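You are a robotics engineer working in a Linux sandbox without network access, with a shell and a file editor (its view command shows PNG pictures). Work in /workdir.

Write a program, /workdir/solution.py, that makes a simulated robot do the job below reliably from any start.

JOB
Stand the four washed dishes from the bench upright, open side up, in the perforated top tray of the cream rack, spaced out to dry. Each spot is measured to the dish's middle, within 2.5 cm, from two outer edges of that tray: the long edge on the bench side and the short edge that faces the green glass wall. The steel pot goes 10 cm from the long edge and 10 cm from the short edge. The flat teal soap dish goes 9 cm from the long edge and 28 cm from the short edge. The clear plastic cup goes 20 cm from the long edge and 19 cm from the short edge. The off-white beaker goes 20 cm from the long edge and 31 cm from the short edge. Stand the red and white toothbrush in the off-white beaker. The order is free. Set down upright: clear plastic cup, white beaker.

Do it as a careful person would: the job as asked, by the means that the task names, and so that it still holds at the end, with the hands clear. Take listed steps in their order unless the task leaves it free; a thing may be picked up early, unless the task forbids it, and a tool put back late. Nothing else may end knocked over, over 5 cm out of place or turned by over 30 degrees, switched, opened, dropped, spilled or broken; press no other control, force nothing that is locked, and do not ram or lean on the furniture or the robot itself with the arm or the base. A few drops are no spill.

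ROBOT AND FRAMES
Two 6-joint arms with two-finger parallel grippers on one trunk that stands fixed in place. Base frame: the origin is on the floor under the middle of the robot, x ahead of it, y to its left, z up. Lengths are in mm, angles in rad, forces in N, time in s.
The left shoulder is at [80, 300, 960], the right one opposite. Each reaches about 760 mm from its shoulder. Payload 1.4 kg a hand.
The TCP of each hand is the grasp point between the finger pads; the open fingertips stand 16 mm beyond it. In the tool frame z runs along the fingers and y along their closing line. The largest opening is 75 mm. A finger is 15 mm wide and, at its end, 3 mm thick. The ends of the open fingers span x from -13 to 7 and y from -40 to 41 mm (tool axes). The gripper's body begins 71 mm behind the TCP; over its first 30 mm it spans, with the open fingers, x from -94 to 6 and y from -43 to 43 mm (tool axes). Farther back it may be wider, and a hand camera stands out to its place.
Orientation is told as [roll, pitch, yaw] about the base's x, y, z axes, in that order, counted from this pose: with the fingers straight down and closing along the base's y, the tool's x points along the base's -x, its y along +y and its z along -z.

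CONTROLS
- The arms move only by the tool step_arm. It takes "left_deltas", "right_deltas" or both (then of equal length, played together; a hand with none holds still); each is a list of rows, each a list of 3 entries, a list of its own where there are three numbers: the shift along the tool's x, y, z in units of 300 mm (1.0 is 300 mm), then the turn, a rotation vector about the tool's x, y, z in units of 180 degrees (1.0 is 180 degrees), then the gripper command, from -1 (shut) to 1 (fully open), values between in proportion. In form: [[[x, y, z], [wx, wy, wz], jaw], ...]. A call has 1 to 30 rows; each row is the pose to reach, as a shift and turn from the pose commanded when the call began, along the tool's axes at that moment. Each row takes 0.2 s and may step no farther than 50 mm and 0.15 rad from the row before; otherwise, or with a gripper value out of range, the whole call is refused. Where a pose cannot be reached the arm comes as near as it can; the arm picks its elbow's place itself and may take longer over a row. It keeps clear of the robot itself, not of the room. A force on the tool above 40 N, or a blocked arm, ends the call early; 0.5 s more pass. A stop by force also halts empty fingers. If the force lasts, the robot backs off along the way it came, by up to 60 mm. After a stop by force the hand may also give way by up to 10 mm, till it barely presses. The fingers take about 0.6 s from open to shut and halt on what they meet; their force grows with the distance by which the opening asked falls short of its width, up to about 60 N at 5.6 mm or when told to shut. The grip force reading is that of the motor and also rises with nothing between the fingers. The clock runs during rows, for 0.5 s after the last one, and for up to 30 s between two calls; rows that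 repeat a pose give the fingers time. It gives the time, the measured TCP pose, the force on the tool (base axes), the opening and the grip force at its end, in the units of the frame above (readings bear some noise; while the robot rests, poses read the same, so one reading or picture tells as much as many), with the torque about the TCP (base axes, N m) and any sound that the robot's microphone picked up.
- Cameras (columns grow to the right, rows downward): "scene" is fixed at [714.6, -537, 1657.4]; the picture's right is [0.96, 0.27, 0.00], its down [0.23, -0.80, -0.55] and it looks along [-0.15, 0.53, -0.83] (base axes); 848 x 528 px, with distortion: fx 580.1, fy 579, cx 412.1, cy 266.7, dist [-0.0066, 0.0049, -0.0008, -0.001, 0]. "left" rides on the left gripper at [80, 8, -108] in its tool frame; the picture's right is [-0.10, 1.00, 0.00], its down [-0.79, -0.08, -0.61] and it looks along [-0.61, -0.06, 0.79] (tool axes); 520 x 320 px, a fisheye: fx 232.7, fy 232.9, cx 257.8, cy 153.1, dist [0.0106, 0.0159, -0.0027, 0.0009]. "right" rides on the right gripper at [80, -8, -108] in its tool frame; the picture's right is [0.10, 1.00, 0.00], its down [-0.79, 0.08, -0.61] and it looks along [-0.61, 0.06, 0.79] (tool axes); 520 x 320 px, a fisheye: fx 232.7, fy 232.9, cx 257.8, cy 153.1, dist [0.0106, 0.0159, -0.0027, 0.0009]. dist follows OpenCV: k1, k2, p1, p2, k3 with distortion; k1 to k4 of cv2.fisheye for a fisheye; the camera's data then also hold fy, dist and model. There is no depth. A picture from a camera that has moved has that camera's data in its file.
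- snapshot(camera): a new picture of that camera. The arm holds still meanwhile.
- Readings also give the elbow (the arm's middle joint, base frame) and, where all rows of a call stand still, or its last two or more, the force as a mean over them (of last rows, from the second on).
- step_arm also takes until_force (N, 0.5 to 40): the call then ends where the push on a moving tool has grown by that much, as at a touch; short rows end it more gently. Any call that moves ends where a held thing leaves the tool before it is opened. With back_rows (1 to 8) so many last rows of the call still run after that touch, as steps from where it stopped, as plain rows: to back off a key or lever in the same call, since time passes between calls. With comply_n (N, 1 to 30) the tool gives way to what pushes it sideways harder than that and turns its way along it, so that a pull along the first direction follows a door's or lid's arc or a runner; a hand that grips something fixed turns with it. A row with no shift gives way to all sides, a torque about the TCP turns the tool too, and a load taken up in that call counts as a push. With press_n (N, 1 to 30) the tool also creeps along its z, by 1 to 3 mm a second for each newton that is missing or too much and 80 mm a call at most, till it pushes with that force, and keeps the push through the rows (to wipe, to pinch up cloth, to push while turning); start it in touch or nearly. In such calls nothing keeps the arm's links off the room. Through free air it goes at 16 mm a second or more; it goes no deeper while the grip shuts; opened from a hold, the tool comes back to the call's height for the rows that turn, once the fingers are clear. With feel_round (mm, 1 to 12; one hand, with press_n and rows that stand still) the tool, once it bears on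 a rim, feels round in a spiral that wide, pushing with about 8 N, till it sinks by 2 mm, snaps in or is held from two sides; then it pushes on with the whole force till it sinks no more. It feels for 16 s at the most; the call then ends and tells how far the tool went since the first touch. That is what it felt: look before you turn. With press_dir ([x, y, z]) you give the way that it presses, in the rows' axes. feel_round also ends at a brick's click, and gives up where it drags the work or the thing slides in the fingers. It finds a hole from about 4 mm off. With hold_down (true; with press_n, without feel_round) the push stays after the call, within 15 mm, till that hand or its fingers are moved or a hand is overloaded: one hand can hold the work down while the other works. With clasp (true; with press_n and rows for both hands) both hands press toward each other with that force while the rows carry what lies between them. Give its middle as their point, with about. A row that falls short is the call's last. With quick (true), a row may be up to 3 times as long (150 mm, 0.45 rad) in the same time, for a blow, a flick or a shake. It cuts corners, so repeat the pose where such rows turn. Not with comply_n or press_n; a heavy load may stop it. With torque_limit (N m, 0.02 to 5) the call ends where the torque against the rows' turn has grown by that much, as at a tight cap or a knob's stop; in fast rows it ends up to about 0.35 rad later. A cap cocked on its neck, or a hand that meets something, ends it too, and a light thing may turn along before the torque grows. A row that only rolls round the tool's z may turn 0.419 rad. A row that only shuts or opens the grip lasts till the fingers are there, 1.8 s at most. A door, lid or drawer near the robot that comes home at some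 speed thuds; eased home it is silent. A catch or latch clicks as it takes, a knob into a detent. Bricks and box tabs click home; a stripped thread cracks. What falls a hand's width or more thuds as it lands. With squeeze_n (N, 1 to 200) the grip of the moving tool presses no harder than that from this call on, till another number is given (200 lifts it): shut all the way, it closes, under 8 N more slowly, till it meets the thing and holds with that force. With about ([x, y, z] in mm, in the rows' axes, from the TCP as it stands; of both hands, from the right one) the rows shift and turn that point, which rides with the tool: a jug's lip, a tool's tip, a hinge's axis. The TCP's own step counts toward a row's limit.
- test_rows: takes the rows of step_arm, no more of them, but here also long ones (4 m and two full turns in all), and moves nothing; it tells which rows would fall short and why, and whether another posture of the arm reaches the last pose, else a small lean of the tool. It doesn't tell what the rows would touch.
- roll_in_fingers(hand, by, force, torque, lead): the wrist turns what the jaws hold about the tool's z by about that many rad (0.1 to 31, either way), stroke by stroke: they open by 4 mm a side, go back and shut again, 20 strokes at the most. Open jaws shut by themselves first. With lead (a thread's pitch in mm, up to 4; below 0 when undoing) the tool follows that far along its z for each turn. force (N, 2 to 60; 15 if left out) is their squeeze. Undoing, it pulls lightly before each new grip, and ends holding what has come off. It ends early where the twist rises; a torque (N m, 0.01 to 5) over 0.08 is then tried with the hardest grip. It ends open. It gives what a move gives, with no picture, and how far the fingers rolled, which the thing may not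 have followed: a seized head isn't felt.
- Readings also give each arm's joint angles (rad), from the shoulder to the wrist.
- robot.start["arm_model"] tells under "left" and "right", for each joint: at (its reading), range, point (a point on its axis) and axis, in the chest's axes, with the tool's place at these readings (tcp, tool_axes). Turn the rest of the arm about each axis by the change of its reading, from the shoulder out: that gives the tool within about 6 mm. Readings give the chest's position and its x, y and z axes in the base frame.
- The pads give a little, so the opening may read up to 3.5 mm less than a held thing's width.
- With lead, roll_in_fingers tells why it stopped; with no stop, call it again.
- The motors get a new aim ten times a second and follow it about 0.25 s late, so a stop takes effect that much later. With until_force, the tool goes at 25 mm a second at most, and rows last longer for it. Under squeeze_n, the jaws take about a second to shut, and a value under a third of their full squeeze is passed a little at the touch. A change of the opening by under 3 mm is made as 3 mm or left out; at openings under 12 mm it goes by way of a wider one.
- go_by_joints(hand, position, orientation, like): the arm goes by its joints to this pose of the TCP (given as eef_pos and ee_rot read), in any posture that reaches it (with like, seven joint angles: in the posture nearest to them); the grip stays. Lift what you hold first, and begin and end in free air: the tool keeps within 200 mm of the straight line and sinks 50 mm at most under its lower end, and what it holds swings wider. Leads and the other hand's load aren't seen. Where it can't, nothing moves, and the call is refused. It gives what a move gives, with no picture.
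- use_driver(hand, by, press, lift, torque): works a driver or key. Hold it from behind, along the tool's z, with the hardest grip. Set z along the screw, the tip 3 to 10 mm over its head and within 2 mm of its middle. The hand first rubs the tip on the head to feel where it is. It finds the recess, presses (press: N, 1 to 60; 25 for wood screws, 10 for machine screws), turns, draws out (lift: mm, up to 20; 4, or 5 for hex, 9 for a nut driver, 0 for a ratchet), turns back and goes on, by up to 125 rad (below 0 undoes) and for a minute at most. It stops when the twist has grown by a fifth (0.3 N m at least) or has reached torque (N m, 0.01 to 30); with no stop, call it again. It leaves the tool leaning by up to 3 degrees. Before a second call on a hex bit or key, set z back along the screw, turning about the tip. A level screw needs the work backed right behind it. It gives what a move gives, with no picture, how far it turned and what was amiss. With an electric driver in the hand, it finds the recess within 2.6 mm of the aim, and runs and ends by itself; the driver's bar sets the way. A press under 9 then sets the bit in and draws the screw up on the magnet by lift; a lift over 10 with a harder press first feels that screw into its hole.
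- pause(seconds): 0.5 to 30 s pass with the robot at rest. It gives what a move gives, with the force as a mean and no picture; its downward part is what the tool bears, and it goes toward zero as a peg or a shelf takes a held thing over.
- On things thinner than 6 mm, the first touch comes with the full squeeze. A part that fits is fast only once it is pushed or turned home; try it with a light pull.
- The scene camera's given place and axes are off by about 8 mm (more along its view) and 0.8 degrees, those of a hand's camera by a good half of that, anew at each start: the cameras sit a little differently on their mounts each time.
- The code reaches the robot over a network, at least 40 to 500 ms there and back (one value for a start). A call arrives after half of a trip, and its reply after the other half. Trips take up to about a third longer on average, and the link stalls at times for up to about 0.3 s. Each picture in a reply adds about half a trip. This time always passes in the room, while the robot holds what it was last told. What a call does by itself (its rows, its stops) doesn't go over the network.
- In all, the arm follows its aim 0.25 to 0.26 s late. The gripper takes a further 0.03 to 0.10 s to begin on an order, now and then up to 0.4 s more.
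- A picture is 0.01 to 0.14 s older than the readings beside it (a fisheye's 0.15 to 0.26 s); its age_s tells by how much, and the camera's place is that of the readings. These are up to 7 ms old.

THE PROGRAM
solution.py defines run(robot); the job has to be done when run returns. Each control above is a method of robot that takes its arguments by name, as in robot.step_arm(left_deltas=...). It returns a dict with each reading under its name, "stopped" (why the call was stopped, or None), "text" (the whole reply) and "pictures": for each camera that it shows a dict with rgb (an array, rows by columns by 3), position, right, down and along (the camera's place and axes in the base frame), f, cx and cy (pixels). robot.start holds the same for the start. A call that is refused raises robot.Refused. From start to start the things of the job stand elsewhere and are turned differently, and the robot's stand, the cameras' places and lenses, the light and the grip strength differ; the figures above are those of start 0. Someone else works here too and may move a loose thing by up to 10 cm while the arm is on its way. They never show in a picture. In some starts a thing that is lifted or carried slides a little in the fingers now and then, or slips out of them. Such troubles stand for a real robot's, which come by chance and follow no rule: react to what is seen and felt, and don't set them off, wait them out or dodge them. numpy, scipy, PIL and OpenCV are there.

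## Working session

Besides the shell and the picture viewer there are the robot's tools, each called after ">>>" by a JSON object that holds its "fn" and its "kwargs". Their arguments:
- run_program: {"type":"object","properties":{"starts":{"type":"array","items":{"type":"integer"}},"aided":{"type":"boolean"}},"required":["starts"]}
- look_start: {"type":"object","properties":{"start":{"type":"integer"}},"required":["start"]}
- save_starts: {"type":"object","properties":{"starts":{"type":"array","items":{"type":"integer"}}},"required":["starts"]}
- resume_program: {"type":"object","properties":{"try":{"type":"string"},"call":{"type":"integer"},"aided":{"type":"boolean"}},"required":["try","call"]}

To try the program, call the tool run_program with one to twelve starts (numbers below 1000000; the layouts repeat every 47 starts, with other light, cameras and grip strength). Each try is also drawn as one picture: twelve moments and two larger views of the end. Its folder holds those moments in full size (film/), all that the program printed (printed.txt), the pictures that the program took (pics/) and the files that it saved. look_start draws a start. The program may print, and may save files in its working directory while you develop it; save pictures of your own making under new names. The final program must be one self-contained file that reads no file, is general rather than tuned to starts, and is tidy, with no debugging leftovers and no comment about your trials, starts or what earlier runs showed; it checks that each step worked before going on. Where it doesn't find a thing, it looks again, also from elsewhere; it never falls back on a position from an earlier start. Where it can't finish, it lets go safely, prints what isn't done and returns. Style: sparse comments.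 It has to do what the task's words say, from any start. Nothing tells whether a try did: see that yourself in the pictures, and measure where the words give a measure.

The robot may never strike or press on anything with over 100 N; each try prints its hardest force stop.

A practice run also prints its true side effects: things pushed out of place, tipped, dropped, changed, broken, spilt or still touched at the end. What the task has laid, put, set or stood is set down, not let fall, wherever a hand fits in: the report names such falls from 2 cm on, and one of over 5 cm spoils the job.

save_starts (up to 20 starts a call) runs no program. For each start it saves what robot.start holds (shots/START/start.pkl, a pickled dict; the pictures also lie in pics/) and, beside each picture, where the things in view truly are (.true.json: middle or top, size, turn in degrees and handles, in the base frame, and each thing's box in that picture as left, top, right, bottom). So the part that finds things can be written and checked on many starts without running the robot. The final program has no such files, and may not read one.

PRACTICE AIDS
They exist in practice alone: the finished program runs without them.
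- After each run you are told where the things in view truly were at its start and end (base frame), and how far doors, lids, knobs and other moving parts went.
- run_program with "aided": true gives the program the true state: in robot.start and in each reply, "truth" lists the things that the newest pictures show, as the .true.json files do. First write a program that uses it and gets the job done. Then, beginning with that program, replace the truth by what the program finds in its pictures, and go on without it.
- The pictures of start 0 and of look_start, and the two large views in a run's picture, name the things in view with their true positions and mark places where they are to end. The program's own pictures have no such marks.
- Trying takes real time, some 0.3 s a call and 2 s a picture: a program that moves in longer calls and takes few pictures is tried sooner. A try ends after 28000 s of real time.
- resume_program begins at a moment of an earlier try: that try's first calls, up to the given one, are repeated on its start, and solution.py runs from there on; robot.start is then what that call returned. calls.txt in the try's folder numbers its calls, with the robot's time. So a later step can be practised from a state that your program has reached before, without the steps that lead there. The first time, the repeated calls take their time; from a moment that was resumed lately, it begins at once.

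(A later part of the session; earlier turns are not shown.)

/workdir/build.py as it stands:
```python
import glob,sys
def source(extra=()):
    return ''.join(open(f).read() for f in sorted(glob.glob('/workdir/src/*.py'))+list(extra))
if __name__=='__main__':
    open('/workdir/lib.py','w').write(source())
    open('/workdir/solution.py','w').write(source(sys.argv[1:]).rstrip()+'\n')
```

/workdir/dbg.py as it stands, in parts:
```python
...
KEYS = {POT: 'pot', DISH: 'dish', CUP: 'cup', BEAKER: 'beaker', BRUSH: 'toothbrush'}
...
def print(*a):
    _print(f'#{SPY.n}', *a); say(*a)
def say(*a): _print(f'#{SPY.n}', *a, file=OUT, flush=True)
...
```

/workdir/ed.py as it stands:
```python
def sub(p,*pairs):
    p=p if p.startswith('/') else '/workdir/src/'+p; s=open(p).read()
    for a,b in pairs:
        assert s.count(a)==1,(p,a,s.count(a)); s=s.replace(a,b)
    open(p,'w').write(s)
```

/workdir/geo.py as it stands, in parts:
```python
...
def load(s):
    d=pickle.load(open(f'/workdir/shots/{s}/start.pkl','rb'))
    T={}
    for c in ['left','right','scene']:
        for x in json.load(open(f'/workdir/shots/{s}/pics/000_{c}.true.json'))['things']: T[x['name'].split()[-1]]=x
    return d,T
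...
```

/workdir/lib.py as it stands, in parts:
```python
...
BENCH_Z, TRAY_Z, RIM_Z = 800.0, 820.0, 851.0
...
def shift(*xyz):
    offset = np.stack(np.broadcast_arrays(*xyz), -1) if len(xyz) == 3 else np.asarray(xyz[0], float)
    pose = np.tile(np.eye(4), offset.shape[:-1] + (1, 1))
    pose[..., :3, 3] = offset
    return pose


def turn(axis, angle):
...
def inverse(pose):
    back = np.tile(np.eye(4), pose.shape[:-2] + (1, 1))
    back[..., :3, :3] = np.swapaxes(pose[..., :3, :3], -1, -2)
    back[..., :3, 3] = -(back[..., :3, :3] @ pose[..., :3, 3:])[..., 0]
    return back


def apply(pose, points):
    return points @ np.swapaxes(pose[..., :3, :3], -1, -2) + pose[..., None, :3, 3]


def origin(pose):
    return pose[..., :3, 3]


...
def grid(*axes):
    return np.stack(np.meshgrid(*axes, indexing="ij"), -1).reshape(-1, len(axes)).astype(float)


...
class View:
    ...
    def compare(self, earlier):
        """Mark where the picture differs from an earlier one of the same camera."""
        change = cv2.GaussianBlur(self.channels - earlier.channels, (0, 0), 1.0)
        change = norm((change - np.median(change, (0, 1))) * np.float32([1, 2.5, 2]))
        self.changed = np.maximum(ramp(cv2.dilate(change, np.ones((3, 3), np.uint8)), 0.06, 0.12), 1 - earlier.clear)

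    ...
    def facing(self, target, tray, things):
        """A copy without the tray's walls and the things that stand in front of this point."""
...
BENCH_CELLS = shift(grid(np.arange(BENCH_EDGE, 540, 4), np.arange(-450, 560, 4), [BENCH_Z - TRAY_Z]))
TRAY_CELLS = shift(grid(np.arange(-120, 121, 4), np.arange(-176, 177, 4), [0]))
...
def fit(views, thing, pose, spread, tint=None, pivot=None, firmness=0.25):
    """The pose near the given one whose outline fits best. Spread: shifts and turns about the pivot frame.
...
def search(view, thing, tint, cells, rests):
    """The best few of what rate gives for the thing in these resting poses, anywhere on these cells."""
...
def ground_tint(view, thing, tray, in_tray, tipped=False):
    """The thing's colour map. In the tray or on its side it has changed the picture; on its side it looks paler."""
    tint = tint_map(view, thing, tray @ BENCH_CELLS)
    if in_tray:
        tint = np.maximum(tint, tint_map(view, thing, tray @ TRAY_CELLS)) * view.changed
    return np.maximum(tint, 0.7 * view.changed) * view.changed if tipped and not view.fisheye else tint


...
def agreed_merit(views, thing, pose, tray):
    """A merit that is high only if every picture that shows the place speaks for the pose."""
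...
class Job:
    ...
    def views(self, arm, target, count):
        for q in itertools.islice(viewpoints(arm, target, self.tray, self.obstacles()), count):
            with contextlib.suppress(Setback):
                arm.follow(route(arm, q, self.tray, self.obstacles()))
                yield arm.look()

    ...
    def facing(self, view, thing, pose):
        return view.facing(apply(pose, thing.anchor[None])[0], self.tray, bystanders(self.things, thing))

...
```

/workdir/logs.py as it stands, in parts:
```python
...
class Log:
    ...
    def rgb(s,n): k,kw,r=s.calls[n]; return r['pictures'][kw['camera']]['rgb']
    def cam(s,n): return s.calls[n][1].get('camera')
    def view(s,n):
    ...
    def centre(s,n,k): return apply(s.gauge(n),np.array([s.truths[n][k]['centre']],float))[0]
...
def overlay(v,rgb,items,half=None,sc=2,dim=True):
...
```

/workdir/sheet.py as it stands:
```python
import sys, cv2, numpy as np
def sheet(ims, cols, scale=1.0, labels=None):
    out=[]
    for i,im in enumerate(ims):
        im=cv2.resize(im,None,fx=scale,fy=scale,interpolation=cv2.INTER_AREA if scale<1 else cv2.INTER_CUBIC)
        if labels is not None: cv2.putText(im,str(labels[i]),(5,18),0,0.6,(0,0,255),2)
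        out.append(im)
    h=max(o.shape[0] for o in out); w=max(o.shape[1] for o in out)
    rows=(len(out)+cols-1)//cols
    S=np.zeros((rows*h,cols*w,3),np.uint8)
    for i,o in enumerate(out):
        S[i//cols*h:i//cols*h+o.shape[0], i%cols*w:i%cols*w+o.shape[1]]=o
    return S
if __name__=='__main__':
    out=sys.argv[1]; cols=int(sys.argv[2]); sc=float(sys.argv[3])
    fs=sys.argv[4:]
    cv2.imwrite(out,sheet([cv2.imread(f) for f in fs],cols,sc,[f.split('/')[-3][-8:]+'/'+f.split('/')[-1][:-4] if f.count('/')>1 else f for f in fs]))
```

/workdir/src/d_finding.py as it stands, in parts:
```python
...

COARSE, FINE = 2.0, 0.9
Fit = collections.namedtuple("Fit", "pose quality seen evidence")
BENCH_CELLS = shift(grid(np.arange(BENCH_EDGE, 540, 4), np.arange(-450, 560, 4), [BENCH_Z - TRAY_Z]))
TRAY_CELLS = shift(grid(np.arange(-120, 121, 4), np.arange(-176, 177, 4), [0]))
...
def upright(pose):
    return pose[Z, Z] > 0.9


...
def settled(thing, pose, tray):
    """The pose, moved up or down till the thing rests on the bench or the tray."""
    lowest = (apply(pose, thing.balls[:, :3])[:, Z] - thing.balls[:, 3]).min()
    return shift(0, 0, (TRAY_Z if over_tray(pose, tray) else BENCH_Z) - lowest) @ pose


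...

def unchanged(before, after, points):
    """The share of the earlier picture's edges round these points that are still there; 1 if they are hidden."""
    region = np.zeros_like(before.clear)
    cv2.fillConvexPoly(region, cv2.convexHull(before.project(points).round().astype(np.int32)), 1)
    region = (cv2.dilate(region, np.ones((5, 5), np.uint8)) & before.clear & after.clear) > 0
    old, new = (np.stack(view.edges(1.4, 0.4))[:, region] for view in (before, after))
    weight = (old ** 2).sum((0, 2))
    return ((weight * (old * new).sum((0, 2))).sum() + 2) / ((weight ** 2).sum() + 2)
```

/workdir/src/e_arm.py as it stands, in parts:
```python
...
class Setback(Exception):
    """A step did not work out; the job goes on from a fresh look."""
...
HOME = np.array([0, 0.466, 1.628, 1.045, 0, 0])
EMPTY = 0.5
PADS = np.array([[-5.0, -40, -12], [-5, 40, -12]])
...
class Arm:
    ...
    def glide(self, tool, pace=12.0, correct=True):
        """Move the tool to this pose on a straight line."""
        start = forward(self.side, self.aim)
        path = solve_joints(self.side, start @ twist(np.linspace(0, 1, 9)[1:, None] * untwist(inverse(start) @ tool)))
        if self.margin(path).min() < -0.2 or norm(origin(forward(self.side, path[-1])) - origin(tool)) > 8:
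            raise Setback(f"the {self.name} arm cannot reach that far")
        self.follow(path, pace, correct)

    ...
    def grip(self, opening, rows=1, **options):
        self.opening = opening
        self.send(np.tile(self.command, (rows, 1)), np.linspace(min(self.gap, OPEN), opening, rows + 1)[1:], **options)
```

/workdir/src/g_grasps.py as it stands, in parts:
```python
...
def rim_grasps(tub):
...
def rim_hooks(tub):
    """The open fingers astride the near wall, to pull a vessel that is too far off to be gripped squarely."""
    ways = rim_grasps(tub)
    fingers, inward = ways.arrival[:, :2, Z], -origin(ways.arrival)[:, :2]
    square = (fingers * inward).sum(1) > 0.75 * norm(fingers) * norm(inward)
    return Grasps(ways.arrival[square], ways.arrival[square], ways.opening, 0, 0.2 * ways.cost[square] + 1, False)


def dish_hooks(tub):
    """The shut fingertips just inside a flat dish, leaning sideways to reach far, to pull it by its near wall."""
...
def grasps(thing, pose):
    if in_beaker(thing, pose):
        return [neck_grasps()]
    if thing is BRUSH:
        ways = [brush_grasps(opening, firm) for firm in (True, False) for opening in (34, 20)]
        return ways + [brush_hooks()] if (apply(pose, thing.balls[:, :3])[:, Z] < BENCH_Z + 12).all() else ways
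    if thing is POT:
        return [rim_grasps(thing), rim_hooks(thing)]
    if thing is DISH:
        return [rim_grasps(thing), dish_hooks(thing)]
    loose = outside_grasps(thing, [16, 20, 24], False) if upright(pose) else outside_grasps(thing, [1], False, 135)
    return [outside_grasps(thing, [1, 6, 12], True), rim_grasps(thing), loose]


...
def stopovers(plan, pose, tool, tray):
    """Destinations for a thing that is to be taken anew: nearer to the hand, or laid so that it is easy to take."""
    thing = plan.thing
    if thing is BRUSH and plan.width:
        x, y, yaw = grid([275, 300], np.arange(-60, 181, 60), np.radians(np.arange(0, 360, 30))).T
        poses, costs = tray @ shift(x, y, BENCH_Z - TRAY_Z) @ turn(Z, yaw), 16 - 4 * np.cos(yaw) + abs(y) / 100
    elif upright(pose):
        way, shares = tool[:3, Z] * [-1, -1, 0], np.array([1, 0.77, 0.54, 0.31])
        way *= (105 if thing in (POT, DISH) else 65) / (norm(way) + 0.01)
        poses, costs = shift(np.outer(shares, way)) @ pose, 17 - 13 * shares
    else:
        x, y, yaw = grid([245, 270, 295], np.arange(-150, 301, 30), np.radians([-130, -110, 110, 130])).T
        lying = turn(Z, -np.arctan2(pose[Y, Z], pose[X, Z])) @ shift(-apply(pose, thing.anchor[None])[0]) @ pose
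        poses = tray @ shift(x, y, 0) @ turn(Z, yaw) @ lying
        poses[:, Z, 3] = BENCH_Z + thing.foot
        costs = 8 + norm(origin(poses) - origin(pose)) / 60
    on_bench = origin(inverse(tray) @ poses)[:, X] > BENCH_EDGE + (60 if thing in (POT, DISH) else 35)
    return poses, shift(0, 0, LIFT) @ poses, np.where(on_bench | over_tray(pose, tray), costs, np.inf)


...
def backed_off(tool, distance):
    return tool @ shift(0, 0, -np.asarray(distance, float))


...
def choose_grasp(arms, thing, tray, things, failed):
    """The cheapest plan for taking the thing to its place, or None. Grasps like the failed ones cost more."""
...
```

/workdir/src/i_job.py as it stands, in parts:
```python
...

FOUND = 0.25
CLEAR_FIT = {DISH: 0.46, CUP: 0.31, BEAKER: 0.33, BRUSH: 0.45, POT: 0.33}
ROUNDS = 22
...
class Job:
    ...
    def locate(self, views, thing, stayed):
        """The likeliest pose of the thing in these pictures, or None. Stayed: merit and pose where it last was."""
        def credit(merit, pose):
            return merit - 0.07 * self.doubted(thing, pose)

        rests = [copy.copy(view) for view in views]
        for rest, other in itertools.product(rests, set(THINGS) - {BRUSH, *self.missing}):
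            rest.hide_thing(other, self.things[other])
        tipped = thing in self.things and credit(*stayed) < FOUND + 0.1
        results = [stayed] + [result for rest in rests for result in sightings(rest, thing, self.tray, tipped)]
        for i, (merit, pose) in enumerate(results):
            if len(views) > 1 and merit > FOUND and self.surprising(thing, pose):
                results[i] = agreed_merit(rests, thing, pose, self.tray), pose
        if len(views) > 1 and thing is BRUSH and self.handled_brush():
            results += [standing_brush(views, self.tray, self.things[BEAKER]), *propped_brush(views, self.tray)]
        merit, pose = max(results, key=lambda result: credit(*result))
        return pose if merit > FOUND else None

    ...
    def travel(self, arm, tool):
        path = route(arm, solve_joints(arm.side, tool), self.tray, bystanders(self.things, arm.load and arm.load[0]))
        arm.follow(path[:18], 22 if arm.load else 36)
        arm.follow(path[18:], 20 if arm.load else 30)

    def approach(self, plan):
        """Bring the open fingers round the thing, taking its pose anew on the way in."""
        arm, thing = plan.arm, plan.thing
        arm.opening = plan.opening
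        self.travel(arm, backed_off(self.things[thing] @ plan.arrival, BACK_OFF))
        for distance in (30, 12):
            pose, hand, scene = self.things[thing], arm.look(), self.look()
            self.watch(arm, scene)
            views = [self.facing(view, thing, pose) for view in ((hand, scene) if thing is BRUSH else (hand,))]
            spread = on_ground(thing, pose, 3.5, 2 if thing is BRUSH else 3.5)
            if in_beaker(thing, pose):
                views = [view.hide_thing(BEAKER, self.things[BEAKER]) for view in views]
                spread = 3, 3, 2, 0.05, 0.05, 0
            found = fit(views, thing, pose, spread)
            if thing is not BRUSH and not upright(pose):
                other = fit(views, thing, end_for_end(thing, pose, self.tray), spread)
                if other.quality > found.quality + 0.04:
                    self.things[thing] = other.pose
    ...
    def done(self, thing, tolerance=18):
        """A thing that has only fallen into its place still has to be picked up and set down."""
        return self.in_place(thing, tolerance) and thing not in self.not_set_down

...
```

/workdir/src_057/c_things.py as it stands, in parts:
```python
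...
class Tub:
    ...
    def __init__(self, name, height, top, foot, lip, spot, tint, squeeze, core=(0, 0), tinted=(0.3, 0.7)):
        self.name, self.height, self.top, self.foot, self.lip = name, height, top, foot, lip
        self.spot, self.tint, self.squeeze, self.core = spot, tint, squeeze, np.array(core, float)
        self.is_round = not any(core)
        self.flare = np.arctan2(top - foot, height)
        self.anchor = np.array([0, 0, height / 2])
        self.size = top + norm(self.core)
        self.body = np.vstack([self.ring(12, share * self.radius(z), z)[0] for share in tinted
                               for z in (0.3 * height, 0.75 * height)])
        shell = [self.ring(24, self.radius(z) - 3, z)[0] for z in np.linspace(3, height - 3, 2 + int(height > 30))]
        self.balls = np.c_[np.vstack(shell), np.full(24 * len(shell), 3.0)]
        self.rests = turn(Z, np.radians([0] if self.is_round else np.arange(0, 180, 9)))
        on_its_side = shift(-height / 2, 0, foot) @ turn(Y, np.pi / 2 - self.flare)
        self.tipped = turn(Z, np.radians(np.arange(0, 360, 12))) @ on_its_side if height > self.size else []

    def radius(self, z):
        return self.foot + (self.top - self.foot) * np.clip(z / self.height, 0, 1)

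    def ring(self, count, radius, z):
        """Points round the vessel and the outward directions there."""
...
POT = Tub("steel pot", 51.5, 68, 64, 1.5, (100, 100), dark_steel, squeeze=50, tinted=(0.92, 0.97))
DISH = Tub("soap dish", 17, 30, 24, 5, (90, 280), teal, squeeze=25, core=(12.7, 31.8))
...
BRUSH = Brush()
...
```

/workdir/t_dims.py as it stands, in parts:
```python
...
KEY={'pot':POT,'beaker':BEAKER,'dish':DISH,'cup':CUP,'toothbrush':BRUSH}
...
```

```bash
cd /workdir && cat > t_lean.py <<'EOF'
from logs import *
from sheet import sheet
def slanted(tub):
    yaw, tilt, spin = np.radians(grid(np.arange(0, 360, 30), [18, 30, 42, 56], [0] if tub.is_round else np.arange(0, 180, 20))).T
    poses = turn(Z, yaw) @ turn(Y, tilt) @ turn(Z, spin) @ shift(-tub.anchor)
    return shift(0, 0, 3 - apply(poses, tub.balls[:, :3])[..., Z].min(1)) @ poses
def propped_tub(views, tub, tray, src):
    for cells in (BENCH_CELLS, TRAY_CELLS):
        tint = ground_tint(views[src], tub, tray, cells is TRAY_CELLS, True)
        for m, guess in search(views[src], tub, tint, tray @ cells, slanted(tub)):
            f = fit([v.facing(apply(guess, tub.anchor[None])[0], tray, {}) for v in views], tub, guess, (5, 5, 4, 0.1, 0.1, 0.1))
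            yield agreed_merit(views, tub, f.pose, tray), f.pose, m, f.quality
ims=[];lab=[]
for run,key,first,sn,hands in eval(sys.argv[1]):
    g=Log(run); tub=KEY[key]; sc=g.view(sn); sc.compare(g.view([n for n,(k,kw,r) in g.calls.items() if k=='snapshot' and g.cam(n)=='scene'][0]))
    for n in hands:
        v=g.view(n)
        for src in (1,0):
            t=time.time(); R=sorted(propped_tub([v,sc],tub,g.tray,src),key=lambda r:-r[0]); T=g.truths[n][key]
            print(run,sn,n,src,f'{time.time()-t:.1f}s','tilt',T['tilt'],[(round(m,2),round(a,2),round(q,2),(apply(p,tub.anchor[None])[0]-g.centre(n,key)).round().tolist(),round(np.degrees(np.arccos(p[2,2])))) for m,p,a,q in R[:4]])
            if R and src and len(ims)<8:
                for w,k in ((sc,sn),(v,n)): ims.append(overlay(w,g.rgb(k),[(tub,R[0][1])],(100,80),2)); lab.append(k)
if ims: cv2.imwrite('v/a.png',sheet(ims,4,labels=lab))
EOF
head -5 t_tray.py; python3 build.py; python3 t_lean.py "[('060_start10222','pot',0,208,[210,213,216,219])]"
```

```text
from lib import *
from geo import load
import time,sys
np.set_printoptions(precision=1,suppress=True,linewidth=200)
def q_of(side,j): return np.array([-side*j[0],j[1],j[3],j[4],side*(j[5]-np.pi/2),-side*j[6]])
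060_start10222 208 210 1 14.6s tilt 30 [(np.float64(0.35), np.float64(0.36), np.float64(0.35), [-2.0, -0.0, -5.0], 36), (np.float64(0.24), np.float64(0.35), np.float64(0.28), [6.0, 24.0, 7.0], 43), (np.float64(0.24), np.float64(0.21), np.float64(0.3), [-148.0, 188.0, 23.0], 27), (np.float64(0.22), np.float64(0.22), np.float64(0.3), [-134.0, 186.0, 29.0], 43)]
060_start10222 208 210 0 5.6s tilt 30 [(np.float64(0.39), np.float64(0.37), np.float64(0.38), [2.0, -5.0, -2.0], 27), (np.float64(0.31), np.float64(0.2), np.float64(0.33), [-3.0, -9.0, -12.0], 28), (np.float64(0.23), np.float64(0.24), np.float64(0.24), [0.0, -15.0, -0.0], 46), (np.float64(0.1), np.float64(0.17), np.float64(0.18), [-64.0, -26.0, 21.0], 29)]
060_start10222 208 213 1 14.0s tilt 30 [(np.float64(0.4), np.float64(0.36), np.float64(0.45), [-2.0, 4.0, -1.0], 33), (np.float64(0.34), np.float64(0.35), np.float64(0.34), [5.0, 21.0, 5.0], 43), (np.float64(0.31), np.float64(0.31), np.float64(0.31), [11.0, 31.0, 2.0], 31), (np.float64(0.16), np.float64(0.21), np.float64(0.25), [-147.0, 191.0, 25.0], 27)]
060_start10222 208 213 0 4.3s tilt 30 [(np.float64(0.39), np.float64(0.35), np.float64(0.44), [-2.0, 5.0, -1.0], 34), (np.float64(0.26), np.float64(0.23), np.float64(0.28), [-5.0, 4.0, 4.0], 52), (np.float64(0.25), np.float64(0.23), np.float64(0.29), [17.0, 4.0, -7.0], 16), (np.float64(0.13), np.float64(0.13), np.float64(0.18), [-245.0, 213.0, 33.0], 55)]
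060_start10222 208 216 1 14.9s tilt 30 [(np.float64(0.41), np.float64(0.36), np.float64(0.43), [-2.0, 7.0, 0.0], 34), (np.float64(0.39), np.float64(0.35), np.float64(0.36), [1.0, 22.0, 10.0], 36), (np.float64(0.27), np.float64(0.31), np.float64(0.3), [10.0, 36.0, 4.0], 30), (np.float64(0.19), np.float64(0.21), np.float64(0.27), [-149.0, 183.0, 19.0], 27)]
060_start10222 208 216 0 0.2s tilt 30 []
060_start10222 208 219 1 14.8s tilt 30 [(np.float64(0.43), np.float64(0.36), np.float64(0.45), [-1.0, 8.0, -0.0], 34), (np.float64(0.4), np.float64(0.35), np.float64(0.42), [1.0, 22.0, 10.0], 36), (np.float64(0.34), np.float64(0.31), np.float64(0.35), [10.0, 35.0, 4.0], 30), (np.float64(0.24), np.float64(0.21), np.float64(0.3), [-148.0, 188.0, 23.0], 27)]
060_start10222 208 219 0 1.7s tilt 30 [(np.float64(0.06), np.float64(0.13), np.float64(0.21), [318.0, -82.0, -7.0], 18), (np.float64(0.04), np.float64(0.13), np.float64(0.27), [297.0, -83.0, -11.0], 19), (np.float64(0.04), np.float64(0.12), np.float64(0.25), [323.0, -93.0, 14.0], 58)]
```

View /workdir/v/a.png

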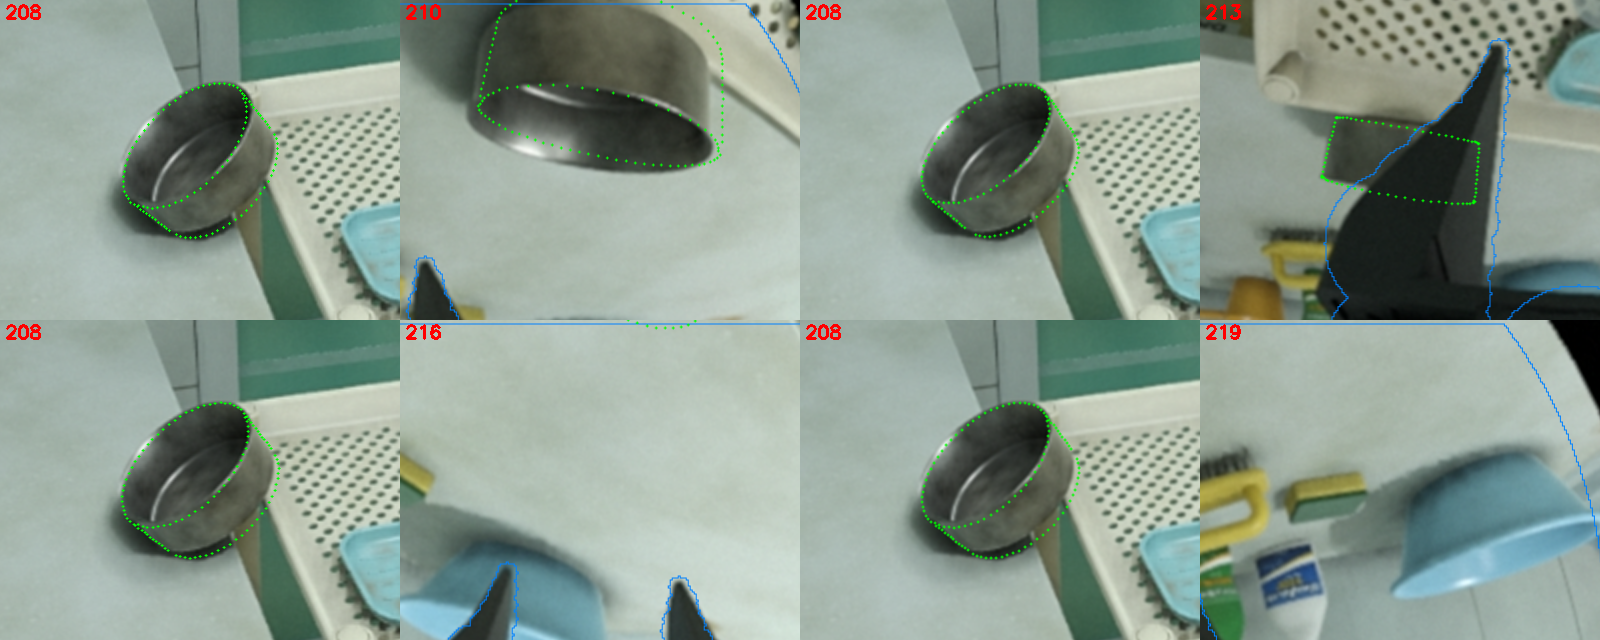

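```bash
cd /workdir && cp -r src src_060 && grep -n "upright(" src/*.py && grep -h "grip 0" runs/05[7-9]*/dbg.txt runs/060*/dbg.txt runs/047*/dbg.txt 2>/dev/null | awk '{print $5}' | sort -n | uniq -c | head -30
```

```text
src/d_finding.py:104:def upright(pose):
src/d_finding.py:110:    return spread, spread, rise, 0, 0, 0 if thing.is_round and upright(pose) else spread / 70
src/d_finding.py:179:        tint = ground_tint(view, thing, tray, over_tray(pose, tray), not upright(pose))
src/g_grasps.py:93:    loose = outside_grasps(thing, [16, 20, 24], False) if upright(pose) else outside_grasps(thing, [1], False, 135)
src/g_grasps.py:119:    elif upright(pose):
src/i_job.py:123:        stayed = upright(pose) == upright(last) and norm(origin(pose) - origin(last)) < 15
src/i_job.py:126:        return (not upright(pose) or over_tray(pose, self.tray) or over_tray(last, self.tray)
src/i_job.py:138:            if thing is not BRUSH and upright(last):
src/i_job.py:210:            if thing is not BRUSH and not upright(pose):
src/i_job.py:336:            return stands(pose) and BEAKER not in self.missing and upright(self.things[BEAKER])
src/i_job.py:337:        return upright(pose) and norm(origin(pose) - origin(goal_pose(thing, self.tray))) < tolerance
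      2 0.0
      3 1.8
      4 1.9
     10 2.0
      5 2.1
      5 2.2
      3 2.3
      1 2.9
      1 4.3
      1 4.8
      1 4.9
      1 5.0
      1 5.1
      1 5.3
      1 5.5
      2 5.7
      1 5.8
      3 5.9
      9 6.1
     13 6.2
      4 6.3
      1 6.6
      1 6.7
      1 6.9
      6 7.0
      1 7.1
      1 7.4
      1 13.1
      1 55.8
      2 56.1
```

```bash
cd /workdir && grep -h -B0 "grip 0 gap [01]\.[0-9]" runs/0[2-6]*/dbg.txt -H | head -40; echo; grep -H "left the tool" -A3 runs/0[2-6]*/dbg.txt | grep -v TEXT | grep "send\|slipped\|stopped:" | head -60
```

```text
runs/023_start2360/dbg.txt:#240 grip 0 gap 0.0 F 0.1 miss [ 0.8 -0.4 -2.4]
--
runs/023_start2360/dbg.txt:#339 grip 0 gap 0.0 F 0.0 miss [2.5 2.5 0.1]
--
runs/023_start2360/dbg.txt:#354 grip 0 gap 0.0 F 0.1 miss [0.6 1.7 0.6]
--
runs/023_start2360/dbg.txt:#381 grip 0 gap 0.0 F 0.0 miss [-0.9 -1.1 -2.7]
--
runs/023_start2459/dbg.txt:#49 grip 0 gap 1.9 F 29.7 miss [ 1.7 -1.   0.1]
--
runs/023_start2459/dbg.txt:#192 grip 0 gap 0.0 F 0.1 miss [ 2.2 -1.  -2.4]
--
runs/023_start2459/dbg.txt:#210 grip 0 gap 0.0 F 12.4 miss [-0.3 -1.2 -0.4]
--
runs/023_start2459/dbg.txt:#234 grip 0 gap 0.0 F 11.2 miss [ 1.  -0.1 -2.1]
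--
runs/023_start2507/dbg.txt:#48 grip 0 gap 1.8 F 53.1 miss [ 0.7 -0.4 -2.3]
--
runs/023_start2557/dbg.txt:#140 grip 0 gap 0.0 F 16.4 miss [1.5 0.4 3.2]
--
runs/023_start2605/dbg.txt:#47 grip 0 gap 1.9 F 25.5 miss [ 1.1 -1.   1. ]
--
runs/026_start2459/dbg.txt:#49 grip 0 gap 1.9 F 30.3 miss [ 1.3 -0.7 -2.9]
--
runs/026_start3040/dbg.txt:#49 grip 0 gap 1.9 F 26.6 miss [-0.2  1.2  1. ]
--
runs/026_start3090/dbg.txt:#46 grip 0 gap 1.9 F 23.1 miss [ 2.5 -1.7  0.6]
--
runs/044_start6099/dbg.txt:#51 grip 0 gap 1.9 F 26.0 miss [ 1.9  0.1 -0.4]
--
runs/044_start7180/dbg.txt:#49 grip 0 gap 1.9 F 30.4 miss [ 3.5 -0.6 -0.3]
--
runs/047_start5545/dbg.txt:#61 grip 0 gap 1.9 F 54.7 miss [-0.7  0.7 -1.6]
--
runs/047_start5594/dbg.txt:#48 grip 0 gap 1.8 F 24.8 miss [-0.7 -0.2 -0.1]
--
runs/047_start5594/dbg.txt:#68 grip 0 gap 1.8 F 28.8 miss [ 3.9 -1.7  0.6]
--
runs/056_start128/dbg.txt:#49 grip 0 gap 1.9 F 26.5 miss [0.7 0.7 0.4]
--

runs/023_start2654/dbg.txt:#151 the right arm was stopped: stopped in row 4 (right hand): the held thing left the tool; the commanded pose is now the measured one
runs/023_start2654/dbg.txt-#152    send 4 miss [-0.1  0.2  0.1] F [-1.7, -0.7, 0.0] gap 34.1
runs/023_start2654/dbg.txt-#153    send 4 miss [-2.5  0.9  1.8] F [13.7, 6.3, 3.2] gap 34.1
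runs/026_start3428/dbg.txt:#148 the left arm was stopped: stopped in row 7 (left hand): the held thing left the tool; the commanded pose is now the measured one
runs/026_start3428/dbg.txt-#149    send 4 miss [-0.4  0.2  0. ] F [-2.9, 3.4, -0.8] gap 33.9
runs/026_start3428/dbg.txt-#150    send 4 miss [-3.   1.4 -0.9] F [11.1, -9.5, 2.9] gap 33.9
runs/026_start3428/dbg.txt:#170 the left arm was stopped: stopped in row 4 (left hand): the held thing left the tool; the commanded pose is now the measured one
runs/026_start3428/dbg.txt-#171    send 4 miss [0.1 0.1 0. ] F [-2.7, 1.8, -1.3] gap 34.2
runs/026_start3428/dbg.txt-#172    send 4 miss [-1.5  1.2 -3. ] F [-0.6, 0.3, -2.0] gap 34.2
runs/026_start3428/dbg.txt:#191 the right arm was stopped: stopped in row 11 (right hand): the held thing left the tool; the commanded pose is now the measured one
runs/026_start3428/dbg.txt-#192    send 4 miss [-0.5 -0.2 -0.6] F [-4.7, -3.6, -0.3] gap 33.9
runs/026_start3428/dbg.txt-#193    send 4 miss [ 1.8 -0.   3.5] F [13.4, 7.4, 0.9] gap 33.9
runs/030_start4852/dbg.txt:#143 the right arm was stopped: stopped in row 12 (right hand): the held thing left the tool; the commanded pose is now the measured one
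runs/030_start4852/dbg.txt-#144    send 4 miss [-0.1  0.2 -0. ] F [-1.3, -1.1, -0.5] gap 33.9
runs/030_start4852/dbg.txt-#145    send 3 miss [-2.9 -0.4  0.5] F [11.1, 5.6, 2.7] gap 33.9
runs/031_start4852/dbg.txt:#21 the right arm was stopped: stopped in row 9 (right hand): the held thing left the tool; the commanded pose is now the measured one
runs/031_start4852/dbg.txt-#22    send 4 miss [-0.3  0.2  0.1] F [-4.1, -3.1, -1.7] gap 33.9
runs/031_start4852/dbg.txt-#23    send 4 miss [-4.8  0.6  0.6] F [-4.3, -1.7, -3.5] gap 33.9
runs/044_start7007/dbg.txt:#141 the right arm was stopped: stopped in row 5 (right hand): the held thing left the tool; the commanded pose is now the measured one
runs/044_start7007/dbg.txt-#142    send 4 miss [ 0.1 -0.3 -0.2] F [-7.7, -4.1, -1.1] gap 33.9
runs/044_start7007/dbg.txt-#143    send 4 miss [-0.8 -0.1  0. ] F [-1.7, -1.2, -1.9] gap 33.9
runs/047_start5594/dbg.txt:#53 the left arm was stopped: stopped in row 7 (left hand): the held thing left the tool; the commanded pose is now the measured one
runs/047_start5594/dbg.txt-#54    send 4 miss [0.  0.2 0.2] F [3.4, -0.3, 0.6] gap 31.0
runs/047_start5594/dbg.txt-#55    send 4 miss [-0.1  0.4  2.6] F [-4.7, 0.5, -3.4] gap 31.0
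runs/056_start9434/dbg.txt:#59 the right arm was stopped: stopped in row 3 (right hand): the held thing left the tool; the commanded pose is now the measured one
runs/056_start9434/dbg.txt-#60    send 4 miss [ -6.3  -1.1 -18.7] F [-0.6, -0.7, -2.3] gap 2.2
runs/058_start10092/dbg.txt:#49 the right arm was stopped: stopped in row 1 (right hand): the held thing left the tool; the commanded pose is now the measured one
runs/058_start10092/dbg.txt-#50    send 4 miss [5.6 2.5 8.9] F [-6.0, -0.2, 1.4] gap 30.8
runs/058_start10092/dbg.txt-#51    send 4 miss [ -4.3   0.5 -16.6] F [12.3, 1.5, -3.1] gap 31.0
runs/058_start10154/dbg.txt-#181 the steel pot has slipped out of the fingers
runs/058_start10154/dbg.txt-#182    send 4 miss [-0.1  0.1  0.1] F [-4.8, 0.2, -1.7] gap 49.0
runs/060_start10092/dbg.txt-#195 the steel pot has slipped out of the fingers
runs/060_start10092/dbg.txt-#196    send 4 miss [-0.1 -0.2 -0. ] F [0.1, -0.2, -0.9] gap 49.1
runs/060_start10222/dbg.txt-#143 the toothbrush has slipped out of the fingers
runs/060_start10222/dbg.txt-#144    send 4 miss [ 0.3 -0.3  0.8] F [1.3, 1.0, 1.1] gap 34.0
runs/060_start10222/dbg.txt-#203 the steel pot has slipped out of the fingers
runs/060_start10222/dbg.txt-#204    send 4 miss [-0.1  0.1  0. ] F [0.0, -0.2, -0.2] gap 49.0
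runs/060_start10300/dbg.txt-#152 the toothbrush has slipped out of the fingers
runs/060_start10300/dbg.txt-#153    send 4 miss [0.4 0.7 2.5] F [1.5, 0.9, 0.5] gap 33.8
runs/060_start222/dbg.txt-#189 the steel pot has slipped out of the fingers
runs/060_start222/dbg.txt-#190    send 4 miss [-0.2 -0.2  0. ] F [-1.1, 0.4, -0.8] gap 48.8
runs/060_start5741/dbg.txt-#50 the soap dish has slipped out of the fingers
runs/060_start5741/dbg.txt-#51    send 4 miss [ 0.1  0.3 -0.4] F [0.3, 0.0, -0.1] gap 31.0
runs/060_start5741/dbg.txt:#70 the left arm was stopped: stopped in row 10 (left hand): the held thing left the tool; the commanded pose is now the measured one
runs/060_start5741/dbg.txt-#72    send 4 miss [ 1.1 -1.1  0.4] F [-2.6, 0.8, -1.3] gap 0.5
```

```bash
cd /workdir && grep -H "send .* gap \(0\.[1-9]\|1\.[0-7]\)$" runs/0[2-6]*/dbg.txt | awk -F: '{print $1}' | uniq -c | head -40; echo; grep -H "PLAN clear cup" runs/0[2-6]*/dbg.txt | grep -v "open 75" | head; grep -H "send .* gap \(0\.[1-9]\|1\.[0-7]\)$" runs/0[2-6]*/dbg.txt | awk '{print $NF}' | sort -n | uniq -c
```

```text
     11 runs/060_start5741/dbg.txt

runs/030_start4717/dbg.txt:#77 PLAN clear cup ('right', 'firm True open 32.81 place 0.0 tilt 50 askew 0', [-9.0, -30.0, 74.0])
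runs/030_start4771/dbg.txt:#68 PLAN clear cup ('right', 'firm True open 32.81 place 0.0 tilt 50 askew 0', [-3.0, -31.0, 74.0])
runs/030_start4800/dbg.txt:#65 PLAN clear cup ('right', 'firm True open 32.81 place 0.0 tilt 50 askew 0', [-3.0, -31.0, 74.0])
runs/030_start4852/dbg.txt:#68 PLAN clear cup ('right', 'firm True open 32.81 place 0.0 tilt 50 askew 0', [-3.0, -31.0, 74.0])
     11 0.5
```

```bash
cd /workdir && grep -A22 "PLAN clear cup" runs/030_start4717/dbg.txt | grep "grip\|gap" | tail -12; sed -n '/#6[5-9]/,/#80/p' runs/060_start5741/dbg.txt | head -40; grep -h "grip 0" runs/030_start47*/dbg.txt runs/030_start48*/dbg.txt | awk '{print $5}' | tr '\n' ' '
```

```text
#85    send 2 miss [ 1.2 -0.3 -0.8] F [-13.1, -4.9, 0.3] gap 33.3
#86    send 3 miss [ 0.7 -1.6 -1.3] F [-10.5, -3.6, -0.1] gap 33.3
#87    send 1 miss [ 0.8 -2.  -3.6] F [-5.0, -1.7, 0.6] gap 5.9
#87 grip 0 gap 5.9 F 7.2 miss [ 0.8 -2.  -3.6]
#88    send 10 miss [ 0.6 -1.9 -3.2] F [3.1, 1.0, -1.7] gap 5.9
#91    send 15 miss [1.5 0.1 0.7] F [5.1, 5.2, 0.4] gap 5.9
#92    send 4 miss [-1.   0.7  0.3] F [3.3, 4.9, 0.9] gap 5.9
#95    send 2 miss [-0.8  0.4 -0.6] F [2.4, 3.1, 0.3] gap 5.9
#96    send 6 miss [-0.   0.9  1. ] F [0.5, 0.6, 1.5] gap 5.9
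#97    send 2 miss [-0.4  0.8  2.3] F [-0.2, 0.4, 1.4] gap 5.9
#98    send 1 miss [0.2 1.7 3.3] F [0.0, 0.8, 3.2] gap 5.9
#99    send 1 miss [0.9 2.5 6.5] F [0.3, -0.1, 4.0] gap 5.9
#65    send 1 miss [ 1.1  0.3 -2.8] F [6.3, -1.5, 0.5] gap 31.0
#66    send 1 miss [-0.8 -0.5 -3.3] F [3.3, -1.9, -0.8] gap 31.0
#67    send 4 miss [-2.4  1.3 -2.6] F [-3.1, 1.1, 0.8] gap 31.0
#68    send 1 miss [ 1.   0.1 -1.3] F [-12.0, 3.6, -0.3] gap 31.0
#69    send 1 miss [ 2.7 -1.  -0.3] F [-3.3, 1.9, 0.1] gap 2.1
#69 grip 0 gap 2.1 F 23.9 miss [ 2.7 -1.  -0.3]
#70 STOPPED stopped in row 10 (left hand): the held thing left the tool; the commanded pose is now the measured one
#70 TEXT ['stopped in row 10 (left hand): the held thing left the tool; the commanded pose is now the measured one']
#70 the left arm was stopped: stopped in row 10 (left hand): the held thing left the tool; the commanded pose is now the measured one
#71 STOPPED stopped in row 1 (left hand): the held thing left the tool; the commanded pose is now the measured one
#71 TEXT ['stopped in row 1 (left hand): the held thing left the tool; the commanded pose is now the measured one']
#72    send 4 miss [ 1.1 -1.1  0.4] F [-2.6, 0.8, -1.3] gap 0.5
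#74 fit 2 soap dish q 0.22 seen 50 ev 3.6 moved [ 2.8 21.5 -8.6  7.4  0.7  9.3] err [ 3.6 15.5 63.5] tilt 0/5
#74 fit 2 soap dish q 0.41 seen 52 ev 13.9 moved [  6.9  18.1 -28.9   2.6   7.9   2. ] err [10.3 14.2 43.5] tilt 0/6
#75    send 5 miss [-0.6 -0.8 -2.1] F [7.9, -1.7, 1.1] gap 0.5
#76    send 2 miss [ 0.8 -0.3  0.3] F [-0.8, 0.9, 1.7] gap 0.5
#78 fit 2 soap dish q 0.42 seen 53 ev 15.0 moved [ 4.8  9.7 -6.4  1.5 -0.7  0.8] err [ 4.8  8.7 30.1] tilt 0/2
#78 fit 2 soap dish q 0.56 seen 51 ev 21.6 moved [ -4.4   4.  -31.1  -0.7   7.9   1. ] err [-0.9  1.1  5.3] tilt 0/8
#79    send 5 miss [-2.  -0.6 -4.3] F [1.9, -0.3, -0.8] gap 0.5
#80    send 5 miss [-0.1 -0.3  3.2] F [0.3, -0.2, 1.8] gap 0.5
2.0 5.9 59.7 13.2 5.9 2.2 6.4 57.6 59.8 13.2 5.3 2.0 5.5 60.1 13.3 7.0 2.1 6.0 57.9 6.3 4.5 
```

```bash
cd /workdir && cat > /tmp/e1.py <<'EOF'
from ed import sub
sub('e_arm.py',("EMPTY = 0.5","EMPTY = 1.1"))
sub('c_things.py',("""        self.tipped = turn(Z, np.radians(np.arange(0, 360, 12))) @ on_its_side if height > self.size else []
""","""        self.tipped = turn(Z, np.radians(np.arange(0, 360, 12))) @ on_its_side if height > self.size else []
        yaw, tilt, spin = np.radians(grid(np.arange(0, 360, 24), [16, 28, 40, 54] + [68, 115] * (height > self.size),
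                                          [0] if self.is_round else np.arange(0, 180, 20))).T
        slants = turn(Z, yaw) @ turn(Y, tilt) @ turn(Z, spin) @ shift(-self.anchor)
        self.slants = shift(0, 0, 3 - apply(slants, self.balls[:, :3])[..., Z].min(1)) @ slants
"""))
sub('d_finding.py',("""def upright(pose):
    return pose[Z, Z] > 0.9


def on_ground(thing, pose, spread, rise=0):
    \"\"\"The spread for fitting a thing that rests on something level.\"\"\"
    return spread,""","""def upright(pose):
    return pose[Z, Z] > 0.985


def propped(thing, pose):
    \"\"\"Whether a vessel neither stands nor lies, but leans on something.\"\"\"
    return thing is not BRUSH and not upright(pose) and abs(pose[Z, Z]) > 0.2


def on_ground(thing, pose, spread, rise=0):
    \"\"\"The spread for fitting a thing at rest.\"\"\"
    if propped(thing, pose):
        return np.repeat([spread, spread / 45], 3)
    return spread,"""),
("""def unchanged(before, after, points):""","""def propped_tub(views, tub, tray):
    \"\"\"Merits and poses for a vessel that leans on the tray's rim or on another thing.\"\"\"
    for view, cells in itertools.product(views, (BENCH_CELLS, TRAY_CELLS)):
        tint = ground_tint(view, tub, tray, cells is TRAY_CELLS, True)
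        for merit, pose in search(view, tub, tint, tray @ cells, tub.slants):
            if merit > FOUND:
                pose = fit(views, tub, pose, on_ground(tub, pose, 4)).pose
                yield 0.9 * agreed_merit(views, tub, pose, tray), pose


def unchanged(before, after, points):"""),
("COARSE, FINE = 2.0, 0.9\n","COARSE, FINE = 2.0, 0.9\nFOUND = 0.25\n"))
sub('i_job.py',("FOUND = 0.25\n",""),
("""        merit, pose = max(results, key=lambda result: credit(*result))
""","""        if thing is not BRUSH and tipped and self.failed:
            results += propped_tub(rests, thing, self.tray)
        merit, pose = max(results, key=lambda result: credit(*result))
"""),
("""            views = [self.facing(view, thing, pose) for view in ((hand, scene) if thing is BRUSH else (hand,))]
""","""            views = (hand, scene) if thing is BRUSH or propped(thing, pose) else (hand,)
            views = [self.facing(view, thing, pose) for view in views]
"""),
("if thing is not BRUSH and not upright(pose):","if thing is not BRUSH and not upright(pose) and not propped(thing, pose):"))
sub('g_grasps.py',("""    if thing is POT:
        return [rim_grasps(thing), rim_hooks(thing)]
    if thing is DISH:
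        return [rim_grasps(thing), dish_hooks(thing)]
""","""    if thing in (POT, DISH):
        return [rim_grasps(thing)] + [rim_hooks(thing) if thing is POT else dish_hooks(thing)] * int(upright(pose))
"""),
("""        poses = tray @ shift(x, y, 0) @ turn(Z, yaw) @ lying
        poses[:, Z, 3] = BENCH_Z + thing.foot
""","""        poses = np.array([settled(thing, end, tray) for end in tray @ shift(x, y, 0) @ turn(Z, yaw) @ lying])
"""))
EOF
python3 /tmp/e1.py
cat > leantest.py <<'EOF'

# ================= dev only: let go of one thing over the rack's rim, then recover it
import zlib
_plain_down = Job.set_down
_state = dict(done=False)
_pick = lambda job: CASES[int(round(job.robot.start['pictures']['scene']['f'] * 10)) % len(CASES)]
def _down(job, plan, end, over):
    if _state['done']: return _plain_down(job, plan, end, over)
    _state['done'] = True
    arm, thing = plan.arm, plan.thing; key, x, y, z = _pick(job); say('CASE', key, x, y, z)
    y = np.clip(origin(inverse(job.tray) @ end)[1] + y, -110, 110)
    p = end.copy(); p[:3, 3] = origin(job.tray @ shift(x, y, 31 + z))
    job.travel(arm, shift(0, 0, 25) @ p @ inverse(arm.load[1])); arm.glide(p @ inverse(arm.load[1])); arm.load = None
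    arm.grip(plan.opening, rows=2); job.robot.pause(seconds=1)
    arm.glide(backed_off(arm.tool, 40), correct=False)
    raise Setback('test drop')
Job.set_down = _down
def _next(job):
    thing = {v: k for k, v in KEYS.items()}[_pick(job)[0]]
    if job.done(thing) or thing in job.missing or job.tries[thing] > 5: return None
    return choose_grasp(job.arms, thing, job.tray, job.things, job.failed)
Job.next_plan = _next
EOF
cat > lean_cfg.py <<'EOF'

CASES = [('pot', 160, 0, 8), ('pot', 105, 0, 8), ('dish', 150, 0, 8), ('dish', 115, 0, 8), ('pot', 178, 0, 8), ('beaker', 150, 0, 8), ('cup', 118, 0, 8)]
EOF
python3 build.py verb.py dbg.py lean_cfg.py leantest.py && python3 -c "import solution" && awk 'length>120' src/*.py
```

```text
Traceback (most recent call last):
  File "<string>", line 1, in <module>
    import solution
  File "/workdir/solution.py", line 541, in <module>
    POT = Tub("steel pot", 51.5, 68, 64, 1.5, (100, 100), dark_steel, squeeze=50, tinted=(0.92, 0.97))
  File "/workdir/solution.py", line 411, in __init__
    yaw, tilt, spin = np.radians(grid(np.arange(0, 360, 24), [16, 28, 40, 54] + [68, 115] * (height > self.size),
                                                                                ~~~~~~~~~~^~~~~~~~~~~~~~~~~~~~~~
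TypeError: can't multiply sequence by non-int of type 'numpy.bool'
```

```bash
cd /workdir && cat > /tmp/e1.py <<'EOF'
from ed import sub
sub('c_things.py',("""        yaw, tilt, spin = np.radians(grid(np.arange(0, 360, 24), [16, 28, 40, 54] + [68, 115] * (height > self.size),
                                          [0] if self.is_round else np.arange(0, 180, 20))).T
        slants = turn(Z, yaw) @ turn(Y, tilt) @ turn(Z, spin) @ shift(-self.anchor)
        self.slants = shift(0, 0, 3 - apply(slants, self.balls[:, :3])[..., Z].min(1)) @ slants
""","""
    def slants(self):
        \"\"\"Poses in which the vessel touches the ground with one edge only.\"\"\"
        tilts = [16, 28, 40, 54, 68, 115] if len(self.tipped) else [16, 28, 40, 54]
        yaw, tilt, spin = np.radians(grid(np.arange(0, 360, 24), tilts, [0] if self.is_round else range(0, 180, 20))).T
        poses = turn(Z, yaw) @ turn(Y, tilt) @ turn(Z, spin) @ shift(-self.anchor)
        return shift(0, 0, 3 - apply(poses, self.balls[:, :3])[..., Z].min(1)) @ poses
"""))
sub('d_finding.py',("tub.slants)","tub.slants())"))
EOF
python3 /tmp/e1.py
python3 build.py verb.py dbg.py lean_cfg.py leantest.py && python3 -c "import solution" && awk 'length>120' src/*.py
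python3 - <<'EOF'
import pickle,glob,re
C=eval(open('/workdir/lean_cfg.py').read().split('=',1)[1])
out={}
for p in sorted(glob.glob('/workdir/shots/*/start.pkl'),key=lambda p:int(p.split('/')[-2])):
    s=int(p.split('/')[-2]); f=pickle.load(open(p,'rb'))['pictures']['scene']['f']
    out.setdefault(int(round(f*10))%len(C),[]).append(s)
for k in sorted(out): print(C[k],out[k][:14])
EOF
```

```text
('pot', 160, 0, 8) [1, 4, 13, 18, 32, 41, 54, 55, 57, 7005, 7021, 7025, 7032, 7040]
('pot', 105, 0, 8) [2, 3, 5, 6, 8, 15, 19, 20, 23, 30, 33, 34, 36, 37]
('dish', 150, 0, 8) [26, 27, 29, 38, 46, 49, 61, 6099, 7000, 7014, 7015, 7018, 7023, 7066]
('dish', 115, 0, 8) [11, 31, 53, 56, 63, 7002, 7012, 7041, 7044, 7052, 7063, 7065, 7070, 7081]
('pot', 178, 0, 8) [22, 24, 25, 28, 35, 40, 44, 7003, 7011, 7013, 7016, 7022, 7035, 7037]
('beaker', 150, 0, 8) [0, 7, 9, 10, 14, 21, 58, 7001, 7017, 7019, 7020, 7026, 7028, 7029]
('cup', 118, 0, 8) [12, 16, 17, 42, 43, 47, 48, 52, 59, 64, 7004, 7027, 7034, 7036]
```

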